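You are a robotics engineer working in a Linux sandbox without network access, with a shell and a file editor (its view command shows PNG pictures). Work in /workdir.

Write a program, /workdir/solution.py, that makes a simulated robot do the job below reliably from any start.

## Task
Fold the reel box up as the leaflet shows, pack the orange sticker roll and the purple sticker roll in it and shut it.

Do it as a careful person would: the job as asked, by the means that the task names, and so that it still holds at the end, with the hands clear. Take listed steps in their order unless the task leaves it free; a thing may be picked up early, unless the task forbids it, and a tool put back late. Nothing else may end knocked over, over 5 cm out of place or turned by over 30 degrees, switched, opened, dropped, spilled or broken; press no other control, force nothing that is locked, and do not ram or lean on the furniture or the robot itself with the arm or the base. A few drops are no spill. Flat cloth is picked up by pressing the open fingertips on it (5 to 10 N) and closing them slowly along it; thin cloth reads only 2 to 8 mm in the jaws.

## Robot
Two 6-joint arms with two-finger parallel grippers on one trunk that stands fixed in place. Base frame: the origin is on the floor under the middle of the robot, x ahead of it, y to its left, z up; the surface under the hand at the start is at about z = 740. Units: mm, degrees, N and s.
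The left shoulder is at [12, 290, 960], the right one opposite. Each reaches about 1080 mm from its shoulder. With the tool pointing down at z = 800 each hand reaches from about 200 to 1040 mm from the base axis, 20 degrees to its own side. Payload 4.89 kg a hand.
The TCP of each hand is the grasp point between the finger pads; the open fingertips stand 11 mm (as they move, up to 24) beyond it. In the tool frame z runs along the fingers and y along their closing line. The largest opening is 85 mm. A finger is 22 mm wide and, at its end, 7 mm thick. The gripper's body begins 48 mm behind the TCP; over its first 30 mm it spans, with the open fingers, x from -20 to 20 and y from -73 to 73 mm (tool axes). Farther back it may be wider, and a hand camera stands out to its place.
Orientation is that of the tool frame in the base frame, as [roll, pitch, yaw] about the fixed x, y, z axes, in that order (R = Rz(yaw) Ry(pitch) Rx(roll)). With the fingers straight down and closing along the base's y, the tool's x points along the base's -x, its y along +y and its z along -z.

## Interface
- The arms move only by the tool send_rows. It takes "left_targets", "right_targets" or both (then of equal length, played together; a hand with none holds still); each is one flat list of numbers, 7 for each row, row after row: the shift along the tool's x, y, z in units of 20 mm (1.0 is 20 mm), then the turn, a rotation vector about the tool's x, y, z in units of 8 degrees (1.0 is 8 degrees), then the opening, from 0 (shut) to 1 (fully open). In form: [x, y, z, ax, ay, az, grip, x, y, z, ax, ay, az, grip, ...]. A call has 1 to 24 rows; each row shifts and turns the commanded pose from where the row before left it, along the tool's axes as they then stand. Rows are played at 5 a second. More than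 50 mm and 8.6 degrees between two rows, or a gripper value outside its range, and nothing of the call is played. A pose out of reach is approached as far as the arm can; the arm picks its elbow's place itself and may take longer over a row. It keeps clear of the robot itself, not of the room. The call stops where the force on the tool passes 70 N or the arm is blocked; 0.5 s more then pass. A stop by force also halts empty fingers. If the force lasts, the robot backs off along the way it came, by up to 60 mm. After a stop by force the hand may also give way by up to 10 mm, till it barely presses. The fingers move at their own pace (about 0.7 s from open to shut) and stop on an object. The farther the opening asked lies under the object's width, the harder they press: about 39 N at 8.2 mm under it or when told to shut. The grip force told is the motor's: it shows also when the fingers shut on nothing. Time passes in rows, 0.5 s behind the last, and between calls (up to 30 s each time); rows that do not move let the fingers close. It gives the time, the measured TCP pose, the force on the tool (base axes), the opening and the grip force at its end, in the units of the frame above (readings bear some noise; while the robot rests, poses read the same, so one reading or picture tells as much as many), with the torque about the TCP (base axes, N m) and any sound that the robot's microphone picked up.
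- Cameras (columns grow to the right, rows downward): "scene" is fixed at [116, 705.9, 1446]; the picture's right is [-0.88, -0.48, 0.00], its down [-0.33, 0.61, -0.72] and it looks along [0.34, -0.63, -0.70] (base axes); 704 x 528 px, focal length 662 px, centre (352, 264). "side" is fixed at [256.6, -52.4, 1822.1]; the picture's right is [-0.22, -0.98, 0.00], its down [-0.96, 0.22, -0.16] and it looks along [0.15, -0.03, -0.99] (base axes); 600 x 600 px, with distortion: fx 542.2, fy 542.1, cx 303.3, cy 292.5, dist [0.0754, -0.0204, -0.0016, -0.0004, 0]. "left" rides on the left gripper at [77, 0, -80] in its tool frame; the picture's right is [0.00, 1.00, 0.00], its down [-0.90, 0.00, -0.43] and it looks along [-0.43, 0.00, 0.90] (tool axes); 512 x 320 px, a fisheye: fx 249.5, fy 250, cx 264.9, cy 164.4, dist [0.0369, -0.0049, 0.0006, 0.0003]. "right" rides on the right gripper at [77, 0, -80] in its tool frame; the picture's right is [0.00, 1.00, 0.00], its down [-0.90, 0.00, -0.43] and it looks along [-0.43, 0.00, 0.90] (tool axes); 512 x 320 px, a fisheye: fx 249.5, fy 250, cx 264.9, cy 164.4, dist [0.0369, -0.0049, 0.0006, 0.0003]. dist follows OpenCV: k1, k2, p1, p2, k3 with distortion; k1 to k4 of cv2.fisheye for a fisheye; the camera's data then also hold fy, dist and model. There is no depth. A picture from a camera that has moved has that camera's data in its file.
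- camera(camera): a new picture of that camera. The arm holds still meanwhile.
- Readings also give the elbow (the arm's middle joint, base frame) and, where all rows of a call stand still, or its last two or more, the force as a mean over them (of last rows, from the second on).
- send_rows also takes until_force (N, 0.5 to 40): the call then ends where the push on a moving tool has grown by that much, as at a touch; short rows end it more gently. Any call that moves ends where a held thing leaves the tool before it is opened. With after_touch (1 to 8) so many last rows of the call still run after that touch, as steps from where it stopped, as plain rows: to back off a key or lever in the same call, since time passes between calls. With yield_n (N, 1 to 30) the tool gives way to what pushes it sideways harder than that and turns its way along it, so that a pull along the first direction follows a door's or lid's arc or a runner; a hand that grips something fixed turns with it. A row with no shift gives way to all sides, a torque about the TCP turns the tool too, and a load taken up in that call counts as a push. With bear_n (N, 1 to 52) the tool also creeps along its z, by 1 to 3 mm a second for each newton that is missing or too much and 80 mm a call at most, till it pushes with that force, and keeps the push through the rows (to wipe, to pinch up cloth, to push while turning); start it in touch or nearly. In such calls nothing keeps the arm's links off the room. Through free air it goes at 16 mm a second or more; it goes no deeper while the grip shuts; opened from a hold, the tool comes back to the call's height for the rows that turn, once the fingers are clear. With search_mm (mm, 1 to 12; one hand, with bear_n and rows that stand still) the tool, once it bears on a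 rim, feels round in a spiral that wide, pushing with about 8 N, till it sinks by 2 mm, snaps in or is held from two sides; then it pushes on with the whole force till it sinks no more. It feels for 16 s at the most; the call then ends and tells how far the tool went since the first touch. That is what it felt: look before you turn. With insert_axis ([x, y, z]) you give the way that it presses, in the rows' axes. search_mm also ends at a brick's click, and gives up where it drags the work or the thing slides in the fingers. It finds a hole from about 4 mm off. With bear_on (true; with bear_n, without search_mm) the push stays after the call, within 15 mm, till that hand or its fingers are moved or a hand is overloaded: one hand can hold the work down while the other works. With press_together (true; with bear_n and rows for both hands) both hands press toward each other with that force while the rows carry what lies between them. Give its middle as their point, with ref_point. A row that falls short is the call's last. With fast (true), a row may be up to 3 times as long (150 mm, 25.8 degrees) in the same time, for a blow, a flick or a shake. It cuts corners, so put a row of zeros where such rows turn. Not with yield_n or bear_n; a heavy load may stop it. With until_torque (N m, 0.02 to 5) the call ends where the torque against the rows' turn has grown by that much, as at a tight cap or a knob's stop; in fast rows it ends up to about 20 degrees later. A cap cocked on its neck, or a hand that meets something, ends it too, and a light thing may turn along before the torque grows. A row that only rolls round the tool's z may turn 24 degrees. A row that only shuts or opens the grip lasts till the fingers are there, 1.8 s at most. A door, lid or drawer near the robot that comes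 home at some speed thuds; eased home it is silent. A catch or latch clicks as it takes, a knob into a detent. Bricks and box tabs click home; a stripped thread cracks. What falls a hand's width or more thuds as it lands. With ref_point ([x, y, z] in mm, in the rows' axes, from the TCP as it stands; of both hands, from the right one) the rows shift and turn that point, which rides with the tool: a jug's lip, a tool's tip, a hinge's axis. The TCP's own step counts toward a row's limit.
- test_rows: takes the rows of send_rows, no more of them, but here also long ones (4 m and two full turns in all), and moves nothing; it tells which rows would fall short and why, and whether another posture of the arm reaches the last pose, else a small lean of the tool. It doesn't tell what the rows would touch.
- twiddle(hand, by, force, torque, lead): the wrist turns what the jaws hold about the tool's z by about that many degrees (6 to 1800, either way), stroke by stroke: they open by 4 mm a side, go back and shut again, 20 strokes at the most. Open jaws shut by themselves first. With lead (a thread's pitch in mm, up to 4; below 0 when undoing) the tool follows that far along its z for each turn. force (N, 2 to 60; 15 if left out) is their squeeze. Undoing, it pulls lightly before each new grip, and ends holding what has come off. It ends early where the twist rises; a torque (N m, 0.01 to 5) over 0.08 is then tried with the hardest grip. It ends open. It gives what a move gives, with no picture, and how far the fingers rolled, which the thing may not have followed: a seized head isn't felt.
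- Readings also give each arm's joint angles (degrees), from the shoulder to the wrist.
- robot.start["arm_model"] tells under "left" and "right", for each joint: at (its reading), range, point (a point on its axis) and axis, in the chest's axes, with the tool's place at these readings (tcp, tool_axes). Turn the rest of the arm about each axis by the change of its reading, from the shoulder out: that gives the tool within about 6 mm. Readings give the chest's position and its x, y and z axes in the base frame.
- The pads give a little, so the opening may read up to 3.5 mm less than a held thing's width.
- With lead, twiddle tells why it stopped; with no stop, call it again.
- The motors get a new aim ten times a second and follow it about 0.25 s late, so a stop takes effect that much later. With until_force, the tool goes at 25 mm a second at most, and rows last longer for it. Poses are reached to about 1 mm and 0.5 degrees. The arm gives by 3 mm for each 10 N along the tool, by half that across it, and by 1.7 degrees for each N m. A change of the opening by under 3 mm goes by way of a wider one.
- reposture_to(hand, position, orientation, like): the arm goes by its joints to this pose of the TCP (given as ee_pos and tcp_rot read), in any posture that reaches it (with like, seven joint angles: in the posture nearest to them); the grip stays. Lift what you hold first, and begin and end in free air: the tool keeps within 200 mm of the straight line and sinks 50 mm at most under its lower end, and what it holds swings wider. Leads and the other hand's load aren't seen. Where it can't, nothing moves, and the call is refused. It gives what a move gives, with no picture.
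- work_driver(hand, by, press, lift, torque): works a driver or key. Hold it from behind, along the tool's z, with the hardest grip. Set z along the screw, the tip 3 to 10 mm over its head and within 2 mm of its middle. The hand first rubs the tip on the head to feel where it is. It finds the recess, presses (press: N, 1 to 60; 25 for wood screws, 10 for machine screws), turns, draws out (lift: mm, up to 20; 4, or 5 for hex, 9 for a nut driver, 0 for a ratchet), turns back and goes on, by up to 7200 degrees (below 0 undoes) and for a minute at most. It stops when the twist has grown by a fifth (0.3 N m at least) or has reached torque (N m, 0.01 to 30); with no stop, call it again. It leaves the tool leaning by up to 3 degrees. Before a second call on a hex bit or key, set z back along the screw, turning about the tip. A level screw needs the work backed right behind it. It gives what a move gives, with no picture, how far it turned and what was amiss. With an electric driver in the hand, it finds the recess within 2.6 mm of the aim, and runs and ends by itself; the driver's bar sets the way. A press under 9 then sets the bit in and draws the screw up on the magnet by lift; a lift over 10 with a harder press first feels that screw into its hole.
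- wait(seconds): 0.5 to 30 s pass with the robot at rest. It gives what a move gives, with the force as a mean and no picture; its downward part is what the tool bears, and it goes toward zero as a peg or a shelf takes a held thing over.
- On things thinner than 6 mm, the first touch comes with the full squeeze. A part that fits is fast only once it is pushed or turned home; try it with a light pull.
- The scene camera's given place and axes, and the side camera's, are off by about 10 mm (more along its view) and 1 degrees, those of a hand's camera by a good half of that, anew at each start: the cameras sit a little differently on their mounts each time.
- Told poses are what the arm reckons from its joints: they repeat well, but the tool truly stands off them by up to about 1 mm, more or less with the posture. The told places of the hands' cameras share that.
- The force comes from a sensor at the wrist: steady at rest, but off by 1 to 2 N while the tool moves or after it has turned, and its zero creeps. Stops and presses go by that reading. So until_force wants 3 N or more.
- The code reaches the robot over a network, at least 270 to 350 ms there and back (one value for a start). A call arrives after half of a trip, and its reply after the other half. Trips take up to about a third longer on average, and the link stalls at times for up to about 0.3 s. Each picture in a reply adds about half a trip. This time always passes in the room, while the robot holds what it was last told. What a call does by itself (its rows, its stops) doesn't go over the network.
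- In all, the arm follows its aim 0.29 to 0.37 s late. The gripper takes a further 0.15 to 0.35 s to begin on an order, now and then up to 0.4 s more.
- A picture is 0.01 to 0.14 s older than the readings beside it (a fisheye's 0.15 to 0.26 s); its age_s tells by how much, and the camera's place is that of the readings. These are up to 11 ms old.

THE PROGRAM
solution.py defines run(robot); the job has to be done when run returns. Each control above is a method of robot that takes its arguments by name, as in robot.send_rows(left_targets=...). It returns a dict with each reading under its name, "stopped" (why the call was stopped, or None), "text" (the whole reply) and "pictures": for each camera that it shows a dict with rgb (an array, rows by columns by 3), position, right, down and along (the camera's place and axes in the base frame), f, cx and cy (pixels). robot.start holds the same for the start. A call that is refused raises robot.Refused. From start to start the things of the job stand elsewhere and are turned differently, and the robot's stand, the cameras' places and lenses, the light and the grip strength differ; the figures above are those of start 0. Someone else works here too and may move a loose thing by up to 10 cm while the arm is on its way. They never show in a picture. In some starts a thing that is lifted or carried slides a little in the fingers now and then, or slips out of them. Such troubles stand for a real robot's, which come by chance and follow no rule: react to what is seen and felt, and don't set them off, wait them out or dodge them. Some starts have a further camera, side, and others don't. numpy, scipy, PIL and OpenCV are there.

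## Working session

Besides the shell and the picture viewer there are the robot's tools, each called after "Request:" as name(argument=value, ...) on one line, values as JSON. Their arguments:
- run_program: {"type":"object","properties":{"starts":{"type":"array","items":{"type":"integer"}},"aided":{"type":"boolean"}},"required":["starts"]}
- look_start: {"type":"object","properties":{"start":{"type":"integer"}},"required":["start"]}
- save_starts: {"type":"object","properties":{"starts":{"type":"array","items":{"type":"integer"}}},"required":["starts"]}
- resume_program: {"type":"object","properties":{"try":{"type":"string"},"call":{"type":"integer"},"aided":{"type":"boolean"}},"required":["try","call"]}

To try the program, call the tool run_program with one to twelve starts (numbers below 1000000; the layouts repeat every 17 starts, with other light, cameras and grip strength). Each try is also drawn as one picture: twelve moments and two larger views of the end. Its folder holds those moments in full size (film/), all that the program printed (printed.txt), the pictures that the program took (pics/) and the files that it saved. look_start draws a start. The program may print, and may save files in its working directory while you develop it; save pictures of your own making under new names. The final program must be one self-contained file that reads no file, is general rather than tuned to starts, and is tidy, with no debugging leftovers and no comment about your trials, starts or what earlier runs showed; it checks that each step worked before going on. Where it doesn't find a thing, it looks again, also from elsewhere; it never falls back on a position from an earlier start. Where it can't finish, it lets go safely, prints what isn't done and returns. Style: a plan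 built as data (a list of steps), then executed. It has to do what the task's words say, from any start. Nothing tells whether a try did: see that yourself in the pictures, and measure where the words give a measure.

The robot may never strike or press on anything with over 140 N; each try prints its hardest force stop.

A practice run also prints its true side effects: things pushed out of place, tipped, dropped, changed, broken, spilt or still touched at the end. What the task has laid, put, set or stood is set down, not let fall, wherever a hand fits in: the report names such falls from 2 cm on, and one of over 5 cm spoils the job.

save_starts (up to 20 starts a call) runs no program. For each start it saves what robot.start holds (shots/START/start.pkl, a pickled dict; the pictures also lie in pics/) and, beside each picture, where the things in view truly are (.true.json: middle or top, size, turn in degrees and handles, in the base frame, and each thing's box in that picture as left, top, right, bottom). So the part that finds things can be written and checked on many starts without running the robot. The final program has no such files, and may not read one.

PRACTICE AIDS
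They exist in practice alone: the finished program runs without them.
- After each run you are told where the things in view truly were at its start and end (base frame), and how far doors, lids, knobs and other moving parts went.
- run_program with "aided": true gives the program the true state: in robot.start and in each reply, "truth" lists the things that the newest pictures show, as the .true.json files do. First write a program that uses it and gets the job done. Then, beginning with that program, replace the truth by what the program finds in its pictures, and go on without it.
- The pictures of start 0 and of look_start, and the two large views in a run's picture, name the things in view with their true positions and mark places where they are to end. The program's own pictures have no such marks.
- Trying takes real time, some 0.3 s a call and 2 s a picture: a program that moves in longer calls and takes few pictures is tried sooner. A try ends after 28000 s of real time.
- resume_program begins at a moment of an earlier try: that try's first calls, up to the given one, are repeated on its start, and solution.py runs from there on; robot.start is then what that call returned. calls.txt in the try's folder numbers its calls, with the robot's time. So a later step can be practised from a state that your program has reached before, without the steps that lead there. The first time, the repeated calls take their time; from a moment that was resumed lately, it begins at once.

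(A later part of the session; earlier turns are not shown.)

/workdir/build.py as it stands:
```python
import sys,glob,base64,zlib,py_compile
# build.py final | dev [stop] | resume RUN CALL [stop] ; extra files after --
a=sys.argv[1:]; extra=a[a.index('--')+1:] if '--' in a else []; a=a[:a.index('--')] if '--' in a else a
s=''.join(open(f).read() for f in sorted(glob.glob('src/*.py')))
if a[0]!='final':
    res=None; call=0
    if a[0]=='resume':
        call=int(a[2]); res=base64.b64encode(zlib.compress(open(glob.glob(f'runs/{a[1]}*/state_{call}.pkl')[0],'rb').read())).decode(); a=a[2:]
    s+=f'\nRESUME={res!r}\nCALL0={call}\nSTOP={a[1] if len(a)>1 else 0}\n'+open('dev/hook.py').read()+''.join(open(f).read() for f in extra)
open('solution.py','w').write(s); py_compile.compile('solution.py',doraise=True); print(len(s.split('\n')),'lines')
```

```bash
cd /workdir && cat src/f_*.py
```

```text
# ----------------------------------------------------------------------- folding

FINGER, EDGE_PRESS, LEAST_SLOPE = 11.0, 20.0, 42.0


def find_things(job):
    """Map the table, find the blank and the rolls, and learn how the cameras sit."""
    views = []
    for rows in SURVEYS:
        views += job.survey(rows)
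        job.room = Room(views)
        job.box, _ = fit_edges(views, find_box(views, job.box, job.room), reaches=(14, 10))
        if len(job.note_rolls(views)) == 2:
            break
    for azimuth in (110, 180, 250):
        views += job.overview((*cs(azimuth), 0))
    job.box, agreement = fit_edges(views, job.box, (), list(job.cameras.values()), (14, 10, 6, 3, 3))
    if agreement < 0.8:
        raise Trouble("the blank is not clearly seen")
    job.room = Room(views)
    job.room.mark_obstacles(job.box)
    job.note_rolls(views)


def feel_table(job, worker):
    """Lower the fingertip gently till it touches the table; give the height at which it does."""
    def lower(height):
        job.move(**{worker.role: [job.box.tool((*worker.tip[:2], height), *worker[2:])]})

    idle = job.force(worker.role)[2]
    for height in np.arange(1, -5, -1.0):
        lower(height)
        if job.force(worker.role)[2] - idle > 1.8:
            break
    level = job.arms.tip(job.box.hands[worker.role])[2] - TABLE
    if level > 2.2:
        raise Trouble("the fingertip has landed on the card")
    lower(level + 0.3)
    return level


def lift_edge(job, worker, out, pose, top):
    """Press the fingertip against a flat panel's edge and take the edge up by friction, to the angle top.

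    pose gives the tool for an angle of the panel and a depth of the press.  Tells whether
    the edge has stayed on the finger, and how far the press has pushed the box.
    """
    role, idle, press = worker.role, job.force(worker.role), -1.0

    def load():
        return (job.force(role) - idle) @ out

    job.bear_down(OTHER[role], 45)
    while press < 15 and load() < EDGE_PRESS - 3:
        press += min((EDGE_PRESS - load()) / 2.5, 3.5)
        job.move(2, **{role: [pose(0, press)]})
    pushed = (tip_of(pose(0, 0)) - job.arms.tip(job.box.hands[role])) @ job.box.axes @ out
    job.move(**{role: [pose(angle, press) for angle in (*range(6, top + 1, 6), *[top] * 4)]})
    return load() > 2.5, max(pushed, 0)


def fold_side(job, worker, side):
    """Lift a side by its edge, get under it, fold it well past upright and hold it there."""
    role, crease = worker.role, SIDE_X

    def finger(gap, height):
        return job.box.tool((SIGN[side] * (crease + FINGER + gap), 0, height), DOWN, worker.camera_side)

    def on_edge(angle, press):
        cos, sin = cs(angle)
        return finger((WALL - press) * cos, level + (WALL - 4) * sin)

    def under_edge(angle):
        cos, sin = cs(angle)
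        return finger((WALL - 3) * cos + HALF_CARD * sin, max((WALL - 5) * sin - 2, level + 1.5))

    def on_face(angle):
        cos, sin = cs(angle)
        return finger((WALL if angle < 90 else WALL - 6) * cos + HALF_CARD * sin,
                      (WALL - 6) * sin + HALF_CARD * (1 - cos))

    level = feel_table(job, worker)
    for _ in range(3 if job.box.folds[f"{side} side"] < 14 else 0):
        lifted, pushed = lift_edge(job, worker, (SIGN[side], 0, 0), on_edge, 54)
        crease -= 0.8 * pushed
        job.move(**{role: [finger(WALL / 2, WALL + 4), finger(WALL + 8, WALL), finger(WALL + 8, 12)]})
        job.move(3, **{role: [finger(WALL + 5, level + 1.5)]})
        if lifted:
            break
    job.move(**{role: [under_edge(angle) for angle in range(0, 49, 8)]
                + [on_face(angle) for angle in np.linspace(60, 167, 14)]})
    job.arms.wait(10)
    job.move(**{role: [on_face(angle) for angle in np.linspace(140, 50, 6)] + [finger(40, HOVER)]})


def ear_spot(side, end, angle):
    """Where the fingertip goes to hold an ear at that angle."""
    cos, sin = cs(angle)
    outward = -40 * sin + HALF_CARD * cos + FINGER * np.clip(3 * cos, -1, 1)
    return SIGN[side] * (SIDE_X + 2 + outward), end * (EAR_Y + 40 * cos + HALF_CARD * sin + 12), 25


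def fold_ear(job, worker, side, end):
    """Sweep an ear round, well past square, and hold it there."""
    def sweep(*angles):
        return [job.box.tool(ear_spot(side, end, angle)) for angle in np.linspace(*angles)]

    job.move(**{worker.role: sweep(-30, 160, 16)})
    job.arms.wait(3)
    job.move(**{worker.role: sweep(160, 100, 4) + [job.box.tool((*ear_spot(side, end, 100)[:2], HOVER))]})


def square_side(job, worker, side):
    """Push a side upright, which folding its ears has leant outward."""
    def finger(gap):
        return job.box.tool((SIGN[side] * (SIDE_X + HALF_CARD + FINGER + gap), 0, worker.tip[2]))

    job.move(8, **{worker.role: [finger(-2)] * 6 + [finger(15)]})


def at_wall_edge(side, end, angle, press=0.0, level=0.0):
    """A fingertip at a side edge of the front or the back wall, leaning out of the wall's way as that rises."""
    cos, sin = cs(angle)
    return (side * (SIDE_X + FINGER - press), end * (BACK_Y + 41 * cos), level + 41 * sin), (0, end * angle / 300, -1)


def lift_wall(job, worker, top):
    """Lift the front or the back wall by a side edge, where it cannot buckle, pressing on as the box gives way."""
    side, end = np.sign(worker.tip[:2])

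    def on_edge(angle, press):
        return job.box.tool(*at_wall_edge(side, end, angle, press + np.sqrt(angle), level))

    level = feel_table(job, worker)
    lift_edge(job, worker, (side, 0, 0), on_edge, top)
    job.move(10, **{worker.role: [on_edge(top, -40)]})


def raise_front(job, worker):
    """Get the finger under the front strip's end, fold the wall up and the strip in over it."""
    def finger(gap, height):
        return job.box.tool((0, FRONT_Y - FINGER - gap, height), DOWN, TO_FRONT)

    def under_end(angle):
        cos, sin = cs(angle)
        return finger(93 * cos + HALF_CARD * sin, 93 * sin - np.interp(angle, [50, 90], [15, 24]))

    job.move(12, front=[finger(96, worker.tip[2])] + [under_end(angle) for angle in range(20, 101, 10)]
             + [finger(-25, 60), finger(-25, 52)])
    job.arms.wait(5)
    job.move(front=[finger(0, 70), finger(30, 70), finger(70, 70), finger(80, 120)])


def astride(outer_y, inner_z, lean, opening=33):
    """Open fingers astride the front wall, by the outer tip's y and the inner tip's height."""
    cos, sin = cs(lean)
    return (0, outer_y + opening * cos / 2, inner_z - opening * sin / 2), (0, sin, -cos), TO_ROBOT, opening


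def roll_over(job, worker):
    """Turn the inner wall down over the ears, pinch it to the wall and press its tabs home."""
    def poses(*rows):
        return [job.box.tool(*astride(*row)) for row in rows]

    def on_top(height, opening=0):
        return job.box.tool((0, WALL_TOP_Y, height), opening=opening)

    if job.box.folds["inner wall"] < 40:
        job.move(10, front=poses((-170, 68, 20), (-130, 78, 20), (-105, 72, 20), (-90, 62, 20), (-82, 54, 20)))
    else:
        job.move(10, front=poses((-180, 68, 30, 70), (-84, 68, 30, 70), *[(-82, 54, 20)] * 3))
    job.move(4, 4, front=poses((-81, 45, 15), (-81, 38, 8), (-81, 30, 0), (-81, 8, 0)))
    job.move(front=[pose for opening in (26, 20, 14) for pose in poses((-81, 8, 0, opening)) * 4]
             + [on_top(8, 4)] * 5)
    job.move(front=[on_top(8)] * 12)
    job.move(front=[on_top(8, 30)] * 5)
    job.move(20, front=[on_top(70, 30)] + [on_top(70)] * 5 + [on_top(55)])
    job.move(2, front=[on_top(41)])
    job.arms.wait(3)
    if not job.arms.clicked:
        raise Trouble("the tabs have not clicked home")


def on_lid(tip, along, wall=38, lid=0):
    """A place and a direction in the lid's frame (x, from its hinge outward, off its inner face), in the box's."""
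    axes = turn((1, 0, 0), wall + lid)
    return tuple((0, BACK_Y + WALL * cs(wall)[0], HALF_CARD + WALL * cs(wall)[1]) + axes @ tip), tuple(axes @ along)


def at_flap(wall, bend, opening, depth=12, lid=0):
    """Fingers over the flap, bent by that much, their tips at that depth from its crease."""
    cos, sin = cs(bend)
    return *on_lid((0, LID + depth * cos, depth * sin), (0, -cos, -sin), wall, lid), TO_ROBOT, opening


def pinch_flap(job, depth):
    """Slip the lid hand's fingers over the flap from its end and shut them, that far from its crease."""
    wall, lid, flap = (job.box.folds[name] for name in ("back wall", "lid", "flap"))
    bend = max(flap, LEAST_SLOPE - wall - lid) if depth > 0 else 0
    end, _ = on_lid((0, LID + FLAP * cs(flap)[0], FLAP * cs(flap)[1]), DOWN, wall, lid)
    along = np.array(at_flap(wall, bend, 0, depth, lid)[1])
    job.move(lid=[job.box.tool(end - along * gap, along, opening=40) for gap in (40, 10)])
    job.move(8, lid=[job.box.tool(*at_flap(wall, bend, opening, depth, lid)) for opening in [40] + [0] * 7])
    if job.arms.width(job.box.hands["lid"]) < 1:
        raise Trouble("the fingers have missed the flap")
    return wall + lid * LID / (WALL + LID)


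def release_flap(job):
    job.arms.release(job.box.hands["lid"], 40, 85)


def raise_back(job, worker):
    """Pinch the flap and draw the lid up, taut, so that the back wall's crease takes the fold."""
    def poses(walls, depth):
        return [job.box.tool(*at_flap(wall, max(LEAST_SLOPE - wall, 15), 0, depth)) for wall in walls]

    start = pinch_flap(job, 12)
    job.move(15, lid=poses(np.linspace(start + 10, 92, 9), 14))
    job.arms.wait(5)
    job.move(15, lid=poses((80, 70, 60, 50), 12))
    release_flap(job)


def by_wing(side, gap, height, *folds):
    """Shut fingers beside a wing, their inner edge that far out from its crease and that high over the lid."""
    return *on_lid((SIGN[side] * (WING_X + 7 + gap), 78, height), (-0.17 * SIGN[side], 0, -1), *folds), TO_FRONT


def fold_wing(job, worker, side):
    """Hold the lid by its end; sweep a wing round, well past square, and hold it there."""
    def finger(gap, height):
        return job.box.tool(*by_wing(side, gap, height, job.box.folds["back wall"], job.box.folds["lid"]))

    def on_wing(angle):
        cos, sin = cs(angle)
        gap, height = np.interp(angle, [0, 90], [-5, 0]), np.interp(angle, [0, 60, 100, 150], [-22, -7, -6, -2])
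        return finger((WING if angle < 90 else WING - 8) * cos + HALF_CARD * sin + gap,
                      (WING - 8) * sin - HALF_CARD * cos + height)

    pinch_flap(job, -20)
    job.move(front=[finger(WING + 15, -24)])
    job.move(6, front=[on_wing(angle) for angle in np.linspace(0, 168, 22)])
    job.arms.wait(8)
    job.move(front=[on_wing(angle) for angle in np.linspace(140, 50, 6)] + [finger(WING, 90)])
    release_flap(job)


def fold_flap(job, worker):
    """Pinch the flap and turn it about its crease, the lid held taut."""
    def poses(*bends):
        return [job.box.tool(*at_flap(wall, bend, 0, 13)) for bend in np.linspace(*bends)]

    wall = pinch_flap(job, 13)
    job.move(lid=poses(15, 95, 11))
    job.arms.wait(4)
    job.move(lid=poses(85, 55, 4))
    release_flap(job)


def behind_lid(slope, radius=78, lean=38, wall=90, gap=0):
    """Shut fingers on the lid's outer face, the lid at that slope and the back wall at that angle."""
    (cos, sin), (tilt_cos, tilt_sin) = cs(slope), cs(slope + lean)
    off, up = HALF_CARD + FINGER * abs(tilt_sin) + gap, radius + FINGER * tilt_cos
    tip = (0, BACK_Y + WALL * cs(wall)[0] + up * cos + off * sin,
           HALF_CARD + WALL * cs(wall)[1] + up * sin - off * cos)
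    return tip, (0, -cs(lean)[1], -cs(lean)[0]), TO_LID


def over_hinge(slope, gap=0, tilt=9, opening=FULL):
    """Open fingers, one on the lid at that slope and one that far behind the back wall.

    With another tilt or opening the finger on the lid stays where it is.
    """
    (cos, sin), (lean_cos, lean_sin) = cs(slope), cs(180 - slope + tilt)
    radius = (FULL * cs(189 - slope)[0] + HALF_CARD * (sin - 1) - gap) / -cos
    tip = (0, BACK_Y + radius * cos + HALF_CARD * sin + opening / 2 * lean_cos,
           WALL + HALF_CARD * (1 - cos) + radius * sin - opening / 2 * lean_sin)
    return tip, (0, -lean_sin, -lean_cos), TO_ROBOT, opening


def push_lid_over(job):
    """Push the lid over from behind; then spread the fingers, so that one of them backs the box."""
    def poses(stance, *rows):
        return [job.box.tool(*stance(*row)) for row in rows]

    wall = min(job.box.folds["back wall"], 45)
    slope = min(wall + job.box.folds["lid"], 50)
    job.move(lid=poses(behind_lid, (slope, 140, 45, wall, 35), (slope, 80, 45, wall, 15)))
    job.move(10, 5, lid=poses(behind_lid, (55, 80, 45, 50), (75, 80, 40, 68), (100, 76, 38, 88),
                              (115, 70), (130, 66), (142, 66)))
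    job.move(lid=poses(over_hinge, (142, 5, 0, 0), *((142, 5, -6, opening) for opening in range(0, 86, 5))))
    job.move(5, 3, lid=poses(over_hinge, (142, 5), (146, 3)))


def shut(job, worker):
    """Push the lid over, bend the flap in, guide it behind the front wall and press the lid down."""
    def press(*slopes):
        return [job.box.tool(*over_hinge(slope)) for slope in slopes]

    def guide(y, z):
        return job.box.tool((0, y, z), (0, cs(15)[1], -cs(15)[0]), TO_FRONT)

    def on_flap(slope, angle, depth, gap=0):
        (cos, sin), (flap_cos, flap_sin), off = cs(slope), cs(slope + angle), HALF_CARD + gap
        return guide(BACK_Y + LID * cos + depth * flap_cos + off * flap_sin - FINGER * cs(15)[0],
                     WALL + HALF_CARD + LID * sin + depth * flap_sin - off * flap_cos - FINGER * cs(15)[1])

    push_lid_over(job)
    job.move(front=[guide(WALL_TOP_Y, 58), guide(-130, 60), guide(-130, 130)])
    job.move(4, lid=press(152), front=[on_flap(152, 35, 32, 15)])
    job.move(6, front=[on_flap(152, angle, depth) for angle, depth in ((65, 32), (75, 31), (90, 29), (108, 27))])
    job.move(4, front=[on_flap(slope, 108, 26) for slope in (157, 162, 166)] + [guide(y, 56) for y in (-76, -78, -80)],
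             lid=press(157, 162, 166, 169, 172, 174))
    job.move(10, front=[guide(-90, 60), guide(-130, 90)])
    job.move(2, lid=press(178, 181.3))
    job.arms.wait(2)
    job.move(lid=[job.box.tool(*over_hinge(170, 15))])
```

```bash
cd /workdir && cat src/g_*.py src/h_*.py
```

```text
# ----------------------------------------------------------------------- packing

GRASP_OPENING, GRASP_HEIGHT, LOW_CARRY, HIGH_CARRY = 76, 4, 32, 70
ROLL_LIMITS, KEPT_FREE = (34, 18), (-28, -12)


def roll_pose(spot, height, azimuth, lean, opening):
    """The pose that holds a roll at spot with the fingertips at that height over the table."""
    side = np.array([*cs(azimuth), 0])
    along = DOWN - side * np.tan(np.radians(lean))
    tip = np.array([*spot, TABLE + height]) + side * (GRASP_HEIGHT - ROLL_HEIGHT / 2) * np.tan(np.radians(lean))
    return tool_pose(tip, along, side, 2 * ROLL_RADIUS)._replace(opening=opening)


def choose_grasp(job, colour):
    """The hand, azimuth and lean that leave the fingers and the hand most room at a roll."""
    spot, rim = job.rolls[colour], job.box.rim()[0]
    others = [other for name, other in job.rolls.items() if name != colour]
    lean = 12 if look_up(job.room.clear, spot) < 130 else 0
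    fingers = [(x, y, 15) for x in (-11, 11) for y in (-50, 50)]
    body = [(0, -73, -50), (0, 73, -50), (100, -30, -80), (100, 30, -80), (-70, -30, -85), (-70, 30, -85)]

    def merit(grasp):
        hand, azimuth = grasp
        pose = roll_pose(spot, GRASP_HEIGHT, azimuth, lean, GRASP_OPENING)
        low, high = (pose.place + np.array(points) @ pose.axes.T for points in (fingers, body))
        gaps = [25, look_up(job.room.clear, np.vstack([low, high])).min(),
                np.linalg.norm(np.vstack([low, high])[:, None] - rim, axis=2).min(),
                *(np.linalg.norm(low[:, :2] - other, axis=1).min() - ROLL_RADIUS for other in others)]
        reach = reach_margin(hand, np.array([*spot, TABLE + HOVER]), pose.axes[:, 2])
        return (min(gaps) + 2 * min(reach, 12) - abs(azimuth - 180) / 40
                - np.linalg.norm(spot - SHOULDER[hand]) / 100)

    return *max(((hand, azimuth) for hand in HANDS for azimuth in range(105, 256, 15)), key=merit), lean


def seek_roll(job, colour):
    if colour not in job.rolls and not any(colour in job.note_rolls(job.survey(rows)) for rows in SURVEYS):
        raise Trouble(f"the {colour} roll is not in sight")


def spot_in_box(job, colour):
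    return job.box.local(np.array([*job.rolls[colour], TABLE]))[:2]


def free_spot(taken):
    """The spot on the box's floor that is clearest of a roll at taken, the wings and the flap; and by how much."""
    spots = np.mgrid[-34:35, -18:19].reshape(2, -1).T
    gaps = np.minimum(np.min(ROLL_LIMITS - np.abs(spots), axis=1),
                      np.linalg.norm(spots - taken, axis=1) - 2 * ROLL_RADIUS)
    return spots[np.argmax(gaps)], gaps.max()


def stowed(job, colour):
    """Whether a roll is seen in the box, out of the lid's way and leaving room for one that is still to come."""
    if colour not in job.rolls:
        return False
    spot = spot_in_box(job, colour)
    return np.all(np.abs(spot) < np.add(ROLL_LIMITS, (2, 17))) and (job.packed - {colour} or free_spot(spot)[1] > 2)


def pick_roll(job, colour):
    """Hover over a roll, following it till it is seen to lie under the hand, then grip it."""
    arms = job.arms

    def pose(height, opening):
        return roll_pose(spot, height, azimuth, lean, opening)

    def lies_under(*heights):
        if not arms.travel({hand: [pose(height, GRASP_OPENING) for height in heights]}):
            raise Trouble(f"the {colour} roll is out of reach")
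        del job.rolls[colour]
        if colour not in job.note_rolls(job.views([hand])):
            raise Trouble(f"the {colour} roll is gone")
        return np.linalg.norm(job.rolls[colour] - spot) < 15

    for _ in range(3):
        spot, (hand, azimuth, lean) = job.rolls[colour], choose_grasp(job, colour)
        role = "lid" if hand == job.box.hands["lid"] else "front"
        job.rise(280)
        job.stand_aside(OTHER[role], (spot[1], job.box.place[1]))
        if lies_under(280, 150):
            spot = job.rolls[colour]
            if lies_under(60):
                break
    else:
        raise Trouble(f"the {colour} roll does not stay in its place")
    spot = job.rolls.pop(colour)
    if arms.move({hand: [pose(55, GRASP_OPENING), pose(GRASP_HEIGHT, GRASP_OPENING)]}, until_force=6):
        raise Trouble("something lies under a finger")
    arms.move({hand: [pose(GRASP_HEIGHT, 0)] * 7})
    if abs(arms.width(hand) - 2 * ROLL_RADIUS) > 7:
        raise Trouble(f"the fingers have missed the {colour} roll")
    return role, spot, azimuth, lean


def carry_path(start, goal):
    """Spots and heights that lead from start round the lid and over a wall to goal (box frame)."""
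    x, y = start
    path = [(x, y, LOW_CARRY if max(abs(x), abs(y)) > 140 else HIGH_CARRY)]
    if y > 50 and np.hypot(x, y) > 80:
        x = np.copysign(max(abs(x), 170), x)
        path += [(x, y, LOW_CARRY), (x, 0, LOW_CARRY)]
        y = 0
    scale = min(140 / max(abs(x), abs(y), 1), 1)
    return path + [(x * scale, y * scale, path[-1][2]), (x * scale, y * scale, HIGH_CARRY), (*goal, HIGH_CARRY)]


def carry_in(job, colour, goal):
    """Carry a roll low to the box and set it down on the box's floor."""
    role, spot, azimuth, lean = pick_roll(job, colour)
    arms, box, hand = job.arms, job.box, job.box.hands[role]
    square = np.degrees(np.arctan2(*(box.axes @ TO_ROBOT)[1::-1]))

    def pose(x, y, height, heading=square):
        return roll_pose(box.point((x, y, 0))[:2], height, heading, lean, 0)

    path = carry_path(box.local(np.array([*spot, TABLE]))[:2], goal)
    floor = GRASP_HEIGHT + 2 * HALF_CARD
    arms.move({hand: [pose(*point, azimuth) for point in path[:-1]] + [pose(*path[-1])]}, step=25, swing=6)
    arms.wait(0.5)
    try:
        if arms.astray(hand):
            raise Trouble("the box is out of reach")
        job.glance(role)
        if arms.move({hand: [pose(*goal, floor + 14)]}, until_force=5):
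            raise Trouble(f"the {colour} roll meets something in the box")
    except Trouble:
        arms.move({hand: [pose(*goal, HIGH_CARRY)] + [pose(*point[:2], HIGH_CARRY, azimuth)
                                                      for point in path[-2::-1]]}, step=25)
        raise
    arms.move({hand: [pose(*goal, floor - 2)]}, step=2, until_force=4)
    arms.move({hand: [arms.shifted(hand, opening=2 * ROLL_RADIUS + 10)] * 5})
    job.rise(150, [hand])


def draw_roll(job, colour, goal):
    """Dip a corner of the shut fingers into the core of a roll in the box, and draw the roll to goal."""
    start = spot_in_box(job, colour)
    way = np.append(unit(goal - start), 0)
    worker = max((Stance(role, (*(start - 5 * way[:2]), 32), DOWN - 0.36 * way, way * np.copysign(1, -way[0]))
                  for role in OTHER), key=lambda stance: job.stance_margin(job.box.place[None], stance))
    arms, hand = job.arms, job.box.hands[worker.role]
    job.stand_aside(OTHER[worker.role], [job.box.place[1]])
    job.take_stances([worker])
    arms.move({hand: [arms.shifted(hand, (0, 0, -18))]}, step=2, until_force=3)
    arms.move({hand: [arms.shifted(hand, job.box.axes @ (*(goal - start), 1))]}, step=4)
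    job.rise(150, [hand])


def pack(job, *colours):
    """Put these rolls into the box, unless they are seen to lie well in it already."""
    for colour in colours:
        seek_roll(job, colour)
        if not stowed(job, colour):
            job.packed.discard(colour)
            bring = draw_roll if np.abs(spot_in_box(job, colour)).max() < SIDE_X - ROLL_RADIUS / 2 else carry_in
            bring(job, colour, free_spot(spot_in_box(job, *job.packed) if job.packed else KEPT_FREE)[0])
            job.look()
            if not stowed(job, colour):
                raise Trouble(f"the {colour} roll does not lie well in the box")
        job.packed.add(colour)


# -------------------------------------------------------------------------- plan

TOUCH = 3.0


def holding(role, x, y, z=-10, lean=(0, 0.45), camera_side=None):
    """Shut fingers that press the box down, the hand leaning to its own side."""
    return Stance(role, (x, y, z), (lean[0], -lean[1] * OWN_SIDE[role][1], -1), camera_side or OWN_SIDE[role])


def steadying(role):
    """Open fingers that press down the flat end of the blank on the hand's own side."""
    way = OWN_SIDE[role][1]
    return Stance(role, (0, 220 if role == "lid" else -155, -7), (0, -0.3 * way, -1), OWN_SIDE[role], FULL)


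def side_step(side):
    sign = SIGN[side]
    ways = [(Stance(role, (137 * sign, 0, TOUCH)),
             holding(OTHER[role], -40 * sign, 0, -10, (0.2 * sign, 0.45), TO_ROBOT),
             Stance(role, (45 * sign, 0, 36))) for role in ("front", "lid")]
    ears = {f"{side} {end} ear": (-80, -35, 30) for end in ("front", "back")}
    return Step("sides", f"fold up the {side} side", fold_side, (side,), ways,
                {f"{side} side": (80, 91, 110), **ears})


def ear_step(side, end):
    way = 1 if end == "back" else -1
    ways = [(Stance(role, (126 * SIGN[side], 116 * way, 25)), steadying(OTHER[role]),
             Stance(role, ear_spot(side, way, 20))) for role in (("lid", "front") if way > 0 else ("front",))]
    return Step("ears", f"fold in the {side} {end} ear", fold_ear, (side, way), ways,
                {f"{side} {end} ear": (70, 90, 140), f"{side} side": (60, 86, 110)})


def square_step(side):
    ways = [(Stance(role, (112 * SIGN[side], 0, 35)), steadying(OTHER[role])) for role in ("front", "lid")]
    return Step("squaring", f"set the {side} side upright", square_side, (side,), ways, {f"{side} side": (84, 91, 105)})


def lift_step(wall, role, top, folds):
    end = OWN_SIDE[role][1]
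    ways = [(Stance(role, *at_wall_edge(sign, end, 0, -4, TOUCH)),
             holding(OTHER[role], -20 * sign, 45 * end, -10, (0.2 * sign, 0.3)),
             Stance(role, *at_wall_edge(sign, end, top))) for sign in (1, -1)]
    return Step(f"{wall} edge", f"lift the {wall} off the table", lift_wall, (top,), ways, folds)


def wing_step(side):
    way = (Stance("lid", *at_flap(38, 4, 40, 90)), Stance("front", *by_wing(side, WING + 15, 10)),
           Stance("lid", *at_flap(38, 4, 0, -20)))
    return Step("wings", f"fold in the {side} wing", fold_wing, (side,), [way],
                {f"{side} wing": (85, 93, 115), "back wall": (20, 38, 70), "lid": (-15, 0, 35)})


PLAN = [
    Step("survey", "find the blank and the rolls", find_things),
    side_step("far"),
    side_step("near"),
    ear_step("far", "front"),
    ear_step("near", "front"),
    ear_step("far", "back"),
    ear_step("near", "back"),
    square_step("far"),
    square_step("near"),
    lift_step("front wall", "front", 54, {"front wall": (14, 22, 95)}),
    Step("front wall", "fold up the front wall", raise_front, (),
         [(Stance("front", (0, -198, 5), DOWN, TO_FRONT), holding("lid", 0, 30))],
         {"front wall": (35, 52, 95), "wall top": (10, 40, 100), "inner wall": (-25, 5, 60)}),
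    Step("inner wall", "roll the inner wall over and click its tabs in", roll_over, (),
         [(Stance("front", *astride(-210, 65, 20)), holding("lid", 0, 30))],
         {"front wall": (82, 90, 100), "wall top": (60, 90, 130), "inner wall": (60, 90, 130)}),
    lift_step("back wall", "lid", 66, {"back wall": (11, 18, 70), "lid": (-20, -3, 20)}),
    Step("back wall", "stand the back wall up", raise_back, (),
         [(Stance("lid", *at_flap(18, 24, 40, 90)), holding("front", 0, 10, -7), Stance("lid", *at_flap(88, 15, 0)))],
         {"back wall": (26, 38, 70), "lid": (-15, 0, 35), "flap": (-20, 0, 30)}),
    wing_step("far"),
    wing_step("near"),
    Step("flap", "fold in the flap", fold_flap, (),
         [(Stance("lid", *at_flap(38, 4, 40, 90)), holding("front", 0, 0, -7), Stance("lid", *at_flap(38, 95, 0)))],
         {"flap": (35, 50, 80), "back wall": (20, 38, 70), "lid": (-15, 0, 35)}),
    Step("orange", "pack the orange roll", pack, ("orange",)),
    Step("purple", "pack the purple roll", pack, ("purple",)),
    Step("contents", "see that both rolls lie well in the box", pack, ("orange", "purple")),
    Step("lid", "shut the lid", shut, (),
         [(Stance("lid", (0, 330, 200), (0, -0.5, -0.87), TO_LID),
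           Stance("front", (0, -76.5, 40), (0, 0.35, -1), TO_FRONT),
           Stance("lid", *behind_lid(50, 130, 45, 47, 40)), Stance("lid", *over_hinge(174)))],
         {"back wall": (80, 89, 100), "lid": (82, 93, 105), "flap": (0, 87, 180)}),
]
ATTEMPTS = 5


def run(robot):
    """Work through the plan; of the steps of one stage, those that have room go first."""
    job, steps = Job(robot), list(PLAN)
    while steps:
        peers = [step for step in steps if step.stage == steps[0].stage]
        if len(peers) > 1:
            steps[:len(peers)] = sorted(peers, key=lambda step: -min(job.margin(step)[0], 0))
        for attempt in range(ATTEMPTS):
            try:
                if attempt and job.room and job.room.clear is not None:
                    job.look({name: job.box.folds[name] for name in steps[0].folds})
                job.perform(steps, 12 * attempt)
                print("Done:", steps.pop(0).name)
                break
            except (Trouble, robot.Refused) as trouble:
                print(f"Trouble with '{steps[0].name}': {trouble}")
                job.let_go()
        else:
            print("Not done:", "; ".join(step.name for step in steps))
            return
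    print("The box is folded, packed and shut.")
```

```bash
cd /workdir && python3 build.py final && cp -r src src_v6 && cp solution.py /workdir/dev/final_v6.py
```

```text
1466 lines
```

Request:
run_program(starts=[401,404,405,406,407,408,410,412,413,414,415,416])

```text
start 401: the program ran to its end; ended at 820 s after 388 calls; force stops 0; side effects: none; picture: runs/086_start401/film.png
truly, at the start (base frame, mm): reel box middle [392.0, 135.0, 741.0], turned 26.0 degrees; sticker roll middle [417.0, -123.0, 750.0], turned 170.0 degrees; reel box inside top [392.0, 137.0, 743.0], turned 26.0 degrees; sticker roll middle [547.0, -74.0, 750.0], turned 77.0 degrees; leaflet middle [744.0, 280.0, 873.0], turned -94.0 degrees; reel box right back ear middle [434.0, 271.0, 741.0], turned to 0.0 degrees (shut 90.0, open 0.0); reel box right lid wing middle [380.0, 357.0, 741.0], turned to 0.0 degrees (shut 90.0, open 0.0); reel box right side middle [480.0, 179.0, 741.0], turned to -0.0 degrees (shut 90.0, open 0.0); reel box inner wall middle [463.0, -6.0, 741.0], turned to 0.0 degrees (shut 90.0, open 0.0); reel box right front ear middle [527.0, 85.0, 741.0], turned to -0.0 degrees (shut 90.0, open 0.0); reel box wall top middle [451.0, 18.0, 741.0], turned to -0.0 degrees (shut 90.0, open 0.0); reel box back wall middle [346.0, 228.0, 741.0], turned to -0.0 degrees (shut 90.0, open 0.0); reel box lid middle [303.0, 315.0, 741.0], turned to -0.0 degrees (shut 90.0, open 0.0); reel box front wall middle [438.0, 43.0, 741.0], turned to -0.0 degrees (shut 90.0, open 0.0); reel box left front ear middle [351.0, -3.0, 741.0], turned to -0.0 degrees (shut 90.0, open 0.0)
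truly, at the end (base frame, mm): reel box middle [447.0, 140.0, 741.0], turned 5.0 degrees; sticker roll middle [473.0, 157.0, 753.0], turned 176.0 degrees; reel box inside top [446.0, 142.0, 743.0], turned 5.0 degrees; sticker roll middle [421.0, 125.0, 753.0], turned 77.0 degrees; reel box wall top middle [453.0, 64.0, 790.0], turned to 88.7 degrees (shut 90.0, open 0.0); reel box lid middle [446.0, 147.0, 788.0], turned to 93.4 degrees (shut 90.0, open 0.0); reel box lid flap middle [453.0, 73.0, 768.0], turned to 86.3 degrees (shut 90.0, open 0.0); reel box front wall middle [454.0, 61.0, 766.0], turned to 89.4 degrees (shut 90.0, open 0.0); reel box inner wall middle [453.0, 68.0, 766.0], turned to 90.5 degrees (shut 90.0, open 0.0); reel box left front ear middle [409.0, 60.0, 765.0], turned to 89.6 degrees (shut 90.0, open 0.0); reel box right front ear middle [497.0, 68.0, 765.0], turned to 89.6 degrees (shut 90.0, open 0.0); reel box left lid wing middle [379.0, 138.0, 770.0], turned to 96.8 degrees (shut 90.0, open 0.0); reel box right lid wing middle [513.0, 150.0, 770.0], turned to 96.5 degrees (shut 90.0, open 0.0); reel box back wall middle [439.0, 220.0, 766.0], turned to 87.5 degrees (shut 90.0, open 0.0); reel box left side middle [373.0, 134.0, 766.0], turned to 91.5 degrees (shut 90.0, open 0.0); reel box right side middle [520.0, 146.0, 766.0], turned to 91.5 degrees (shut 90.0, open 0.0)
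truly, parts that move: reel box right back ear turns from 90 (shut) to 0 (open) degrees: 0 at the start, -75.9 to 158 on the way, 89.5 at the end; reel box right lid wing turns from 90 (shut) to 0 (open) degrees: 0 at the start, 0 to 162.6 on the way, 96.5 at the end; reel box right side turns from 90 (shut) to 0 (open) degrees: -0 at the start, -0 to 160 on the way, 91.5 at the end; reel box inner wall turns from 90 (shut) to 0 (open) degrees: 0 at the start, 0 to 108.5 on the way, 90.5 at the end; reel box right front ear turns from 90 (shut) to 0 (open) degrees: -0 at the start, -75.9 to 157.7 on the way, 89.6 at the end; reel box wall top turns from 90 (shut) to 0 (open) degrees: -0 at the start, -0.4 to 98.5 on the way, 88.7 at the end; reel box back wall turns from 90 (shut) to 0 (open) degrees: -0 at the start, -0.8 to 90.5 on the way, 87.5 at the end; reel box lid turns from 90 (shut) to 0 (open) degrees: -0 at the start, -4.2 to 93.4 on the way, 93.4 at the end
Done: find the blank and the rolls
Done: fold up the far side
Done: fold up the near side
Done: fold in the far back ear
Done: fold in the near back ear
Done: fold in the far front ear
Done: fold in the near front ear
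Done: set the far side upright
Done: set the near side upright
Done: lift the front wall off the table
Done: fold up the front wall
Done: roll the inner wall over and click its tabs in
Done: lift the back wall off the table
Done: stand the back wall up
Done: fold in the far wing
Done: fold in the near wing
Done: fold in the flap
Done: pack the orange roll
Trouble with 'pack the purple roll': stopped in row 8 (right hand): the held thing left the tool; the commanded pose is now the measured one
Done: pack the purple roll
Done: see that both rolls lie well in the box
Done: shut the lid
The box is folded, packed and shut.

start 404: the program ran to its end; ended at 815 s after 370 calls; force stops 0; side effects: none; picture: runs/086_start404/film.png
truly, at the start (base frame, mm): reel box middle [349.0, 150.0, 741.0], turned -12.0 degrees; sticker roll middle [357.0, -207.0, 750.0], turned 62.0 degrees; reel box inside top [350.0, 151.0, 743.0], turned -12.0 degrees; sticker roll middle [677.0, -59.0, 750.0], turned -40.0 degrees; leaflet middle [756.0, 256.0, 873.0], turned -87.0 degrees; reel box right front ear middle [423.0, 26.0, 741.0], turned to -0.0 degrees (shut 90.0, open 0.0); reel box right lid wing middle [478.0, 331.0, 741.0], turned to 0.0 degrees (shut 90.0, open 0.0); reel box right back ear middle [467.0, 229.0, 741.0], turned to 0.0 degrees (shut 90.0, open 0.0); reel box inner wall middle [316.0, -4.0, 741.0], turned to 0.0 degrees (shut 90.0, open 0.0); reel box wall top middle [322.0, 22.0, 741.0], turned to -0.0 degrees (shut 90.0, open 0.0); reel box right side middle [445.0, 129.0, 741.0], turned to -0.0 degrees (shut 90.0, open 0.0); reel box front wall middle [327.0, 49.0, 741.0], turned to -0.0 degrees (shut 90.0, open 0.0); reel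 box lid flap middle [411.0, 438.0, 741.0], turned to 0.0 degrees (shut 90.0, open 0.0); reel box lid middle [392.0, 346.0, 741.0], turned to 0.0 degrees (shut 90.0, open 0.0); reel box back wall middle [371.0, 251.0, 741.0], turned to -0.0 degrees (shut 90.0, open 0.0); reel box left front ear middle [231.0, 68.0, 741.0], turned to -0.0 degrees (shut 90.0, open 0.0)
truly, at the end (base frame, mm): reel box middle [416.0, 98.0, 741.0], turned -19.0 degrees; sticker roll middle [446.0, 102.0, 753.0], turned 44.0 degrees; reel box inside top [417.0, 100.0, 743.0], turned -19.0 degrees; sticker roll middle [388.0, 95.0, 753.0], turned -58.0 degrees; reel box wall top middle [392.0, 26.0, 790.0], turned to 88.9 degrees (shut 90.0, open 0.0); reel box lid middle [418.0, 105.0, 788.0], turned to 93.5 degrees (shut 90.0, open 0.0); reel box lid flap middle [394.0, 34.0, 768.0], turned to 86.2 degrees (shut 90.0, open 0.0); reel box front wall middle [390.0, 23.0, 766.0], turned to 89.4 degrees (shut 90.0, open 0.0); reel box inner wall middle [393.0, 30.0, 766.0], turned to 90.3 degrees (shut 90.0, open 0.0); reel box left front ear middle [350.0, 41.0, 765.0], turned to 89.6 degrees (shut 90.0, open 0.0); reel box right front ear middle [433.0, 12.0, 765.0], turned to 89.6 degrees (shut 90.0, open 0.0); reel box left lid wing middle [354.0, 124.0, 770.0], turned to 97.4 degrees (shut 90.0, open 0.0); reel box right lid wing middle [481.0, 81.0, 770.0], turned to 97.2 degrees (shut 90.0, open 0.0); reel box left side middle [346.0, 122.0, 766.0], turned to 90.9 degrees (shut 90.0, open 0.0); reel box back wall middle [442.0, 174.0, 766.0], turned to 87.5 degrees (shut 90.0, open 0.0); reel box right side middle [485.0, 75.0, 766.0], turned to 91.5 degrees (shut 90.0, open 0.0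)
truly, parts that move: reel box right front ear turns from 90 (shut) to 0 (open) degrees: -0 at the start, -74.9 to 157.2 on the way, 89.6 at the end; reel box right lid wing turns from 90 (shut) to 0 (open) degrees: 0 at the start, 0 to 163.8 on the way, 97.2 at the end; reel box right back ear turns from 90 (shut) to 0 (open) degrees: 0 at the start, -74.9 to 156.2 on the way, 89.5 at the end; reel box inner wall turns from 90 (shut) to 0 (open) degrees: 0 at the start, 0 to 108.6 on the way, 90.3 at the end; reel box wall top turns from 90 (shut) to 0 (open) degrees: -0 at the start, -0.4 to 98.4 on the way, 88.9 at the end; reel box right side turns from 90 (shut) to 0 (open) degrees: -0 at the start, -0 to 159.7 on the way, 91.5 at the end; reel box front wall turns from 90 (shut) to 0 (open) degrees: -0 at the start, -0.3 to 90.9 on the way, 89.4 at the end; reel box lid flap turns from 90 (shut) to 0 (open) degrees: 0 at the start, 0 to 99.4 on the way, 86.2 at the end
Done: find the blank and the rolls
Done: fold up the far side
Done: fold up the near side
Done: fold in the far front ear
Done: fold in the near front ear
Done: fold in the far back ear
Done: fold in the near back ear
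Done: set the far side upright
Done: set the near side upright
Done: lift the front wall off the table
Done: fold up the front wall
Done: roll the inner wall over and click its tabs in
Done: lift the back wall off the table
Done: stand the back wall up
Done: fold in the far wing
Done: fold in the near wing
Done: fold in the flap
Done: pack the orange roll
Done: pack the purple roll
Done: see that both rolls lie well in the box
Done: shut the lid
The box is folded, packed and shut.

start 405: the program ran to its end; ended at 854 s after 386 calls; force stops 0; side effects: none; picture: runs/086_start405/film.png
truly, at the start (base frame, mm): reel box middle [408.0, 242.0, 741.0], turned -14.0 degrees; sticker roll middle [250.0, -195.0, 750.0], turned -154.0 degrees; reel box inside top [409.0, 243.0, 743.0], turned -14.0 degrees; sticker roll middle [480.0, -150.0, 750.0], turned -60.0 degrees; leaflet middle [711.0, 226.0, 873.0], turned -93.0 degrees; reel box right back ear middle [529.0, 317.0, 741.0], turned to 0.0 degrees (shut 90.0, open 0.0); reel box right lid wing middle [544.0, 418.0, 741.0], turned to 0.0 degrees (shut 90.0, open 0.0); reel box right side middle [504.0, 218.0, 741.0], turned to -0.0 degrees (shut 90.0, open 0.0); reel box lid middle [458.0, 437.0, 741.0], turned to 0.0 degrees (shut 90.0, open 0.0); reel box back wall middle [434.0, 342.0, 741.0], turned to -0.0 degrees (shut 90.0, open 0.0); reel box right front ear middle [478.0, 116.0, 741.0], turned to -0.0 degrees (shut 90.0, open 0.0); reel box lid flap middle [481.0, 527.0, 741.0], turned to 0.0 degrees (shut 90.0, open 0.0); reel box inner wall middle [370.0, 89.0, 741.0], turned to 0.0 degrees (shut 90.0, open 0.0); reel box wall top middle [376.0, 115.0, 741.0], turned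 to -0.0 degrees (shut 90.0, open 0.0); reel box left lid wing middle [374.0, 461.0, 741.0], turned to 0.0 degrees (shut 90.0, open 0.0); reel box front wall middle [383.0, 142.0, 741.0], turned to -0.0 degrees (shut 90.0, open 0.0)
truly, at the end (base frame, mm): reel box middle [424.0, 98.0, 741.0], turned -1.0 degrees; sticker roll middle [453.0, 110.0, 753.0], turned -152.0 degrees; reel box inside top [424.0, 100.0, 743.0], turned -1.0 degrees; sticker roll middle [399.0, 86.0, 753.0], turned -61.0 degrees; reel box wall top middle [423.0, 22.0, 790.0], turned to 87.9 degrees (shut 90.0, open 0.0); reel box lid middle [424.0, 105.0, 789.0], turned to 93.0 degrees (shut 90.0, open 0.0); reel box lid flap middle [423.0, 30.0, 769.0], turned to 86.6 degrees (shut 90.0, open 0.0); reel box front wall middle [423.0, 19.0, 766.0], turned to 89.4 degrees (shut 90.0, open 0.0); reel box inner wall middle [423.0, 26.0, 766.0], turned to 91.2 degrees (shut 90.0, open 0.0); reel box left front ear middle [378.0, 23.0, 765.0], turned to 89.6 degrees (shut 90.0, open 0.0); reel box right front ear middle [467.0, 21.0, 765.0], turned to 89.6 degrees (shut 90.0, open 0.0); reel box left lid wing middle [356.0, 103.0, 771.0], turned to 94.4 degrees (shut 90.0, open 0.0); reel box right lid wing middle [492.0, 101.0, 771.0], turned to 95.3 degrees (shut 90.0, open 0.0); reel box back wall middle [426.0, 178.0, 766.0], turned to 87.4 degrees (shut 90.0, open 0.0); reel box left side middle [350.0, 99.0, 766.0], turned to 90.3 degrees (shut 90.0, open 0.0); reel box right side middle [498.0, 97.0, 766.0], turned to 91.5 degrees (shut 90.0, open 0.0)
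truly, parts that move: reel box right back ear turns from 90 (shut) to 0 (open) degrees: 0 at the start, -72.4 to 156.3 on the way, 89.5 at the end; reel box right lid wing turns from 90 (shut) to 0 (open) degrees: 0 at the start, 0 to 160.9 on the way, 95.3 at the end; reel box right side turns from 90 (shut) to 0 (open) degrees: -0 at the start, -0 to 158.9 on the way, 91.5 at the end; reel box lid turns from 90 (shut) to 0 (open) degrees: 0 at the start, -4.1 to 93 on the way, 93 at the end; reel box back wall turns from 90 (shut) to 0 (open) degrees: -0 at the start, -0.7 to 90.6 on the way, 87.4 at the end; reel box right front ear turns from 90 (shut) to 0 (open) degrees: -0 at the start, -72.4 to 155.8 on the way, 89.6 at the end; reel box lid flap turns from 90 (shut) to 0 (open) degrees: 0 at the start, 0 to 102.5 on the way, 86.6 at the end; reel box inner wall turns from 90 (shut) to 0 (open) degrees: 0 at the start, 0 to 109.2 on the way, 91.2 at the end
Done: find the blank and the rolls
Done: fold up the far side
Done: fold up the near side
Done: fold in the far front ear
Done: fold in the near front ear
Done: fold in the far back ear
Done: fold in the near back ear
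Done: set the far side upright
Done: set the near side upright
Done: lift the front wall off the table
Done: fold up the front wall
Done: roll the inner wall over and click its tabs in
Done: lift the back wall off the table
Done: stand the back wall up
Done: fold in the near wing
Done: fold in the far wing
Done: fold in the flap
Done: pack the orange roll
Done: pack the purple roll
Done: see that both rolls lie well in the box
Done: shut the lid
The box is folded, packed and shut.

start 406: the program ran to its end; ended at 797 s after 371 calls; force stops 0; side effects: none; picture: runs/086_start406/film.png
truly, at the start (base frame, mm): reel box middle [427.0, 147.0, 741.0], turned -8.0 degrees; sticker roll middle [384.0, -98.0, 750.0], turned -111.0 degrees; reel box inside top [427.0, 149.0, 743.0], turned -8.0 degrees; sticker roll middle [555.0, -262.0, 750.0], turned 59.0 degrees; leaflet middle [770.0, -36.0, 873.0], turned -87.0 degrees; reel box right back ear middle [538.0, 235.0, 741.0], turned to 0.0 degrees (shut 90.0, open 0.0); reel box right lid wing middle [542.0, 337.0, 741.0], turned to 0.0 degrees (shut 90.0, open 0.0); reel box right side middle [524.0, 134.0, 741.0], turned to -0.0 degrees (shut 90.0, open 0.0); reel box back wall middle [441.0, 249.0, 741.0], turned to -0.0 degrees (shut 90.0, open 0.0); reel box lid middle [454.0, 346.0, 741.0], turned to 0.0 degrees (shut 90.0, open 0.0); reel box right front ear middle [509.0, 30.0, 741.0], turned to -0.0 degrees (shut 90.0, open 0.0); reel box lid flap middle [467.0, 439.0, 741.0], turned to 0.0 degrees (shut 90.0, open 0.0); reel box left back ear middle [344.0, 262.0, 741.0], turned to 0.0 degrees (shut 90.0, open 0.0); reel box left lid wing middle [368.0, 362.0, 741.0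], turned to 0.0 degrees (shut 90.0, open 0.0); reel box front wall middle [412.0, 45.0, 741.0], turned to -0.0 degrees (shut 90.0, open 0.0); reel box left side middle [329.0, 161.0, 741.0], turned to -0.0 degrees (shut 90.0, open 0.0)
truly, at the end (base frame, mm): reel box middle [446.0, 139.0, 741.0], turned -15.0 degrees; sticker roll middle [475.0, 144.0, 753.0], turned -126.0 degrees; reel box inside top [446.0, 140.0, 743.0], turned -15.0 degrees; sticker roll middle [415.0, 133.0, 753.0], turned 44.0 degrees; reel box wall top middle [426.0, 65.0, 790.0], turned to 88.7 degrees (shut 90.0, open 0.0); reel box lid flap middle [428.0, 73.0, 770.0], turned to 87.0 degrees (shut 90.0, open 0.0); reel box lid middle [448.0, 145.0, 789.0], turned to 92.6 degrees (shut 90.0, open 0.0); reel box front wall middle [425.0, 62.0, 766.0], turned to 89.4 degrees (shut 90.0, open 0.0); reel box inner wall middle [427.0, 69.0, 766.0], turned to 90.4 degrees (shut 90.0, open 0.0); reel box left front ear middle [383.0, 77.0, 765.0], turned to 89.6 degrees (shut 90.0, open 0.0); reel box right front ear middle [469.0, 54.0, 765.0], turned to 89.6 degrees (shut 90.0, open 0.0); reel box left lid wing middle [382.0, 160.0, 771.0], turned to 95.9 degrees (shut 90.0, open 0.0); reel box right lid wing middle [512.0, 125.0, 771.0], turned to 96.5 degrees (shut 90.0, open 0.0); reel box back wall middle [467.0, 216.0, 766.0], turned to 87.4 degrees (shut 90.0, open 0.0); reel box left side middle [375.0, 158.0, 766.0], turned to 91.5 degrees (shut 90.0, open 0.0); reel box right side middle [517.0, 119.0, 766.0], turned to 91.6 degrees (shut 90.0, open 0.0)
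truly, parts that move: reel box right back ear turns from 90 (shut) to 0 (open) degrees: 0 at the start, -74.2 to 156.7 on the way, 89.5 at the end; reel box right lid wing turns from 90 (shut) to 0 (open) degrees: 0 at the start, 0 to 162.6 on the way, 96.5 at the end; reel box right side turns from 90 (shut) to 0 (open) degrees: -0 at the start, -0 to 159.5 on the way, 91.6 at the end; reel box back wall turns from 90 (shut) to 0 (open) degrees: -0 at the start, -0.1 to 90.5 on the way, 87.4 at the end; reel box lid turns from 90 (shut) to 0 (open) degrees: 0 at the start, -2.3 to 92.6 on the way, 92.6 at the end; reel box right front ear turns from 90 (shut) to 0 (open) degrees: -0 at the start, -74.3 to 156.2 on the way, 89.6 at the end; reel box lid flap turns from 90 (shut) to 0 (open) degrees: 0 at the start, 0 to 102.6 on the way, 87 at the end; reel box left back ear turns from 90 (shut) to 0 (open) degrees: 0 at the start, -76.5 to 158.2 on the way, 89.5 at the end
Done: find the blank and the rolls
Done: fold up the far side
Done: fold up the near side
Done: fold in the far front ear
Done: fold in the near front ear
Done: fold in the far back ear
Done: fold in the near back ear
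Done: set the far side upright
Done: set the near side upright
Done: lift the front wall off the table
Done: fold up the front wall
Done: roll the inner wall over and click its tabs in
Done: lift the back wall off the table
Done: stand the back wall up
Done: fold in the far wing
Done: fold in the near wing
Done: fold in the flap
Done: pack the orange roll
Done: pack the purple roll
Done: see that both rolls lie well in the box
Done: shut the lid
The box is folded, packed and shut.

start 407: the program ran to its end; ended at 880 s after 401 calls; force stops 2, the hardest at 70 N; side effects: none; picture: runs/086_start407/film.png
truly, at the start (base frame, mm): reel box middle [402.0, 170.0, 741.0], turned -25.0 degrees; sticker roll middle [304.0, -164.0, 750.0], turned 114.0 degrees; reel box inside top [403.0, 172.0, 743.0], turned -25.0 degrees; sticker roll middle [474.0, -121.0, 750.0], turned -122.0 degrees; reel box right lid wing middle [567.0, 319.0, 741.0], turned to 0.0 degrees (shut 90.0, open 0.0); reel box lid flap middle [524.0, 438.0, 741.0], turned to 0.0 degrees (shut 90.0, open 0.0); leaflet middle [696.0, 169.0, 873.0], turned -105.0 degrees; reel box lid middle [485.0, 353.0, 741.0], turned to 0.0 degrees (shut 90.0, open 0.0); reel box right back ear middle [534.0, 223.0, 741.0], turned to 0.0 degrees (shut 90.0, open 0.0); reel box right front ear middle [447.0, 34.0, 741.0], turned to -0.0 degrees (shut 90.0, open 0.0); reel box left lid wing middle [407.0, 392.0, 741.0], turned to 0.0 degrees (shut 90.0, open 0.0); reel box back wall middle [445.0, 264.0, 741.0], turned to -0.0 degrees (shut 90.0, open 0.0); reel box inner wall middle [336.0, 26.0, 741.0], turned to 0.0 degrees (shut 90.0, open 0.0); reel box left back ear middle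 [355.0, 304.0, 741.0], turned to 0.0 degrees (shut 90.0, open 0.0); reel box wall top middle [348.0, 51.0, 741.0], turned to -0.0 degrees (shut 90.0, open 0.0); reel box front wall middle [359.0, 76.0, 741.0], turned to -0.0 degrees (shut 90.0, open 0.0)
truly, at the end (base frame, mm): reel box middle [392.0, 91.0, 741.0], turned -10.0 degrees; sticker roll middle [420.0, 100.0, 753.0], turned 104.0 degrees; reel box inside top [392.0, 93.0, 743.0], turned -10.0 degrees; sticker roll middle [362.0, 84.0, 753.0], turned -132.0 degrees; reel box wall top middle [378.0, 16.0, 790.0], turned to 90.2 degrees (shut 90.0, open 0.0); reel box lid flap middle [380.0, 24.0, 770.0], turned to 87.0 degrees (shut 90.0, open 0.0); reel box lid middle [393.0, 98.0, 790.0], turned to 92.5 degrees (shut 90.0, open 0.0); reel box front wall middle [377.0, 13.0, 766.0], turned to 89.4 degrees (shut 90.0, open 0.0); reel box inner wall middle [379.0, 20.0, 766.0], turned to 89.0 degrees (shut 90.0, open 0.0); reel box left front ear middle [334.0, 24.0, 765.0], turned to 89.6 degrees (shut 90.0, open 0.0); reel box right front ear middle [421.0, 8.0, 765.0], turned to 89.6 degrees (shut 90.0, open 0.0); reel box left lid wing middle [326.0, 107.0, 771.0], turned to 95.8 degrees (shut 90.0, open 0.0); reel box right lid wing middle [459.0, 83.0, 771.0], turned to 95.7 degrees (shut 90.0, open 0.0); reel box back wall middle [406.0, 170.0, 766.0], turned to 87.4 degrees (shut 90.0, open 0.0); reel box left side middle [319.0, 104.0, 766.0], turned to 91.1 degrees (shut 90.0, open 0.0); reel box right side middle [464.0, 78.0, 766.0], turned to 91.6 degrees (shut 90.0, open 0.0)
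truly, parts that move: reel box right lid wing turns from 90 (shut) to 0 (open) degrees: 0 at the start, 0 to 161.4 on the way, 95.7 at the end; reel box lid flap turns from 90 (shut) to 0 (open) degrees: 0 at the start, 0 to 102.2 on the way, 87 at the end; reel box lid turns from 90 (shut) to 0 (open) degrees: 0 at the start, -4 to 92.5 on the way, 92.5 at the end; reel box right back ear turns from 90 (shut) to 0 (open) degrees: 0 at the start, -74.8 to 157.2 on the way, 89.5 at the end; reel box right front ear turns from 90 (shut) to 0 (open) degrees: -0 at the start, -74.8 to 157.3 on the way, 89.6 at the end; reel box left lid wing turns from 90 (shut) to 0 (open) degrees: 0 at the start, -1.5 to 161.5 on the way, 95.8 at the end; reel box back wall turns from 90 (shut) to 0 (open) degrees: -0 at the start, -0.1 to 90.5 on the way, 87.4 at the end; reel box inner wall turns from 90 (shut) to 0 (open) degrees: 0 at the start, 0 to 101 on the way, 89 at the end
Done: find the blank and the rolls
Done: fold up the far side
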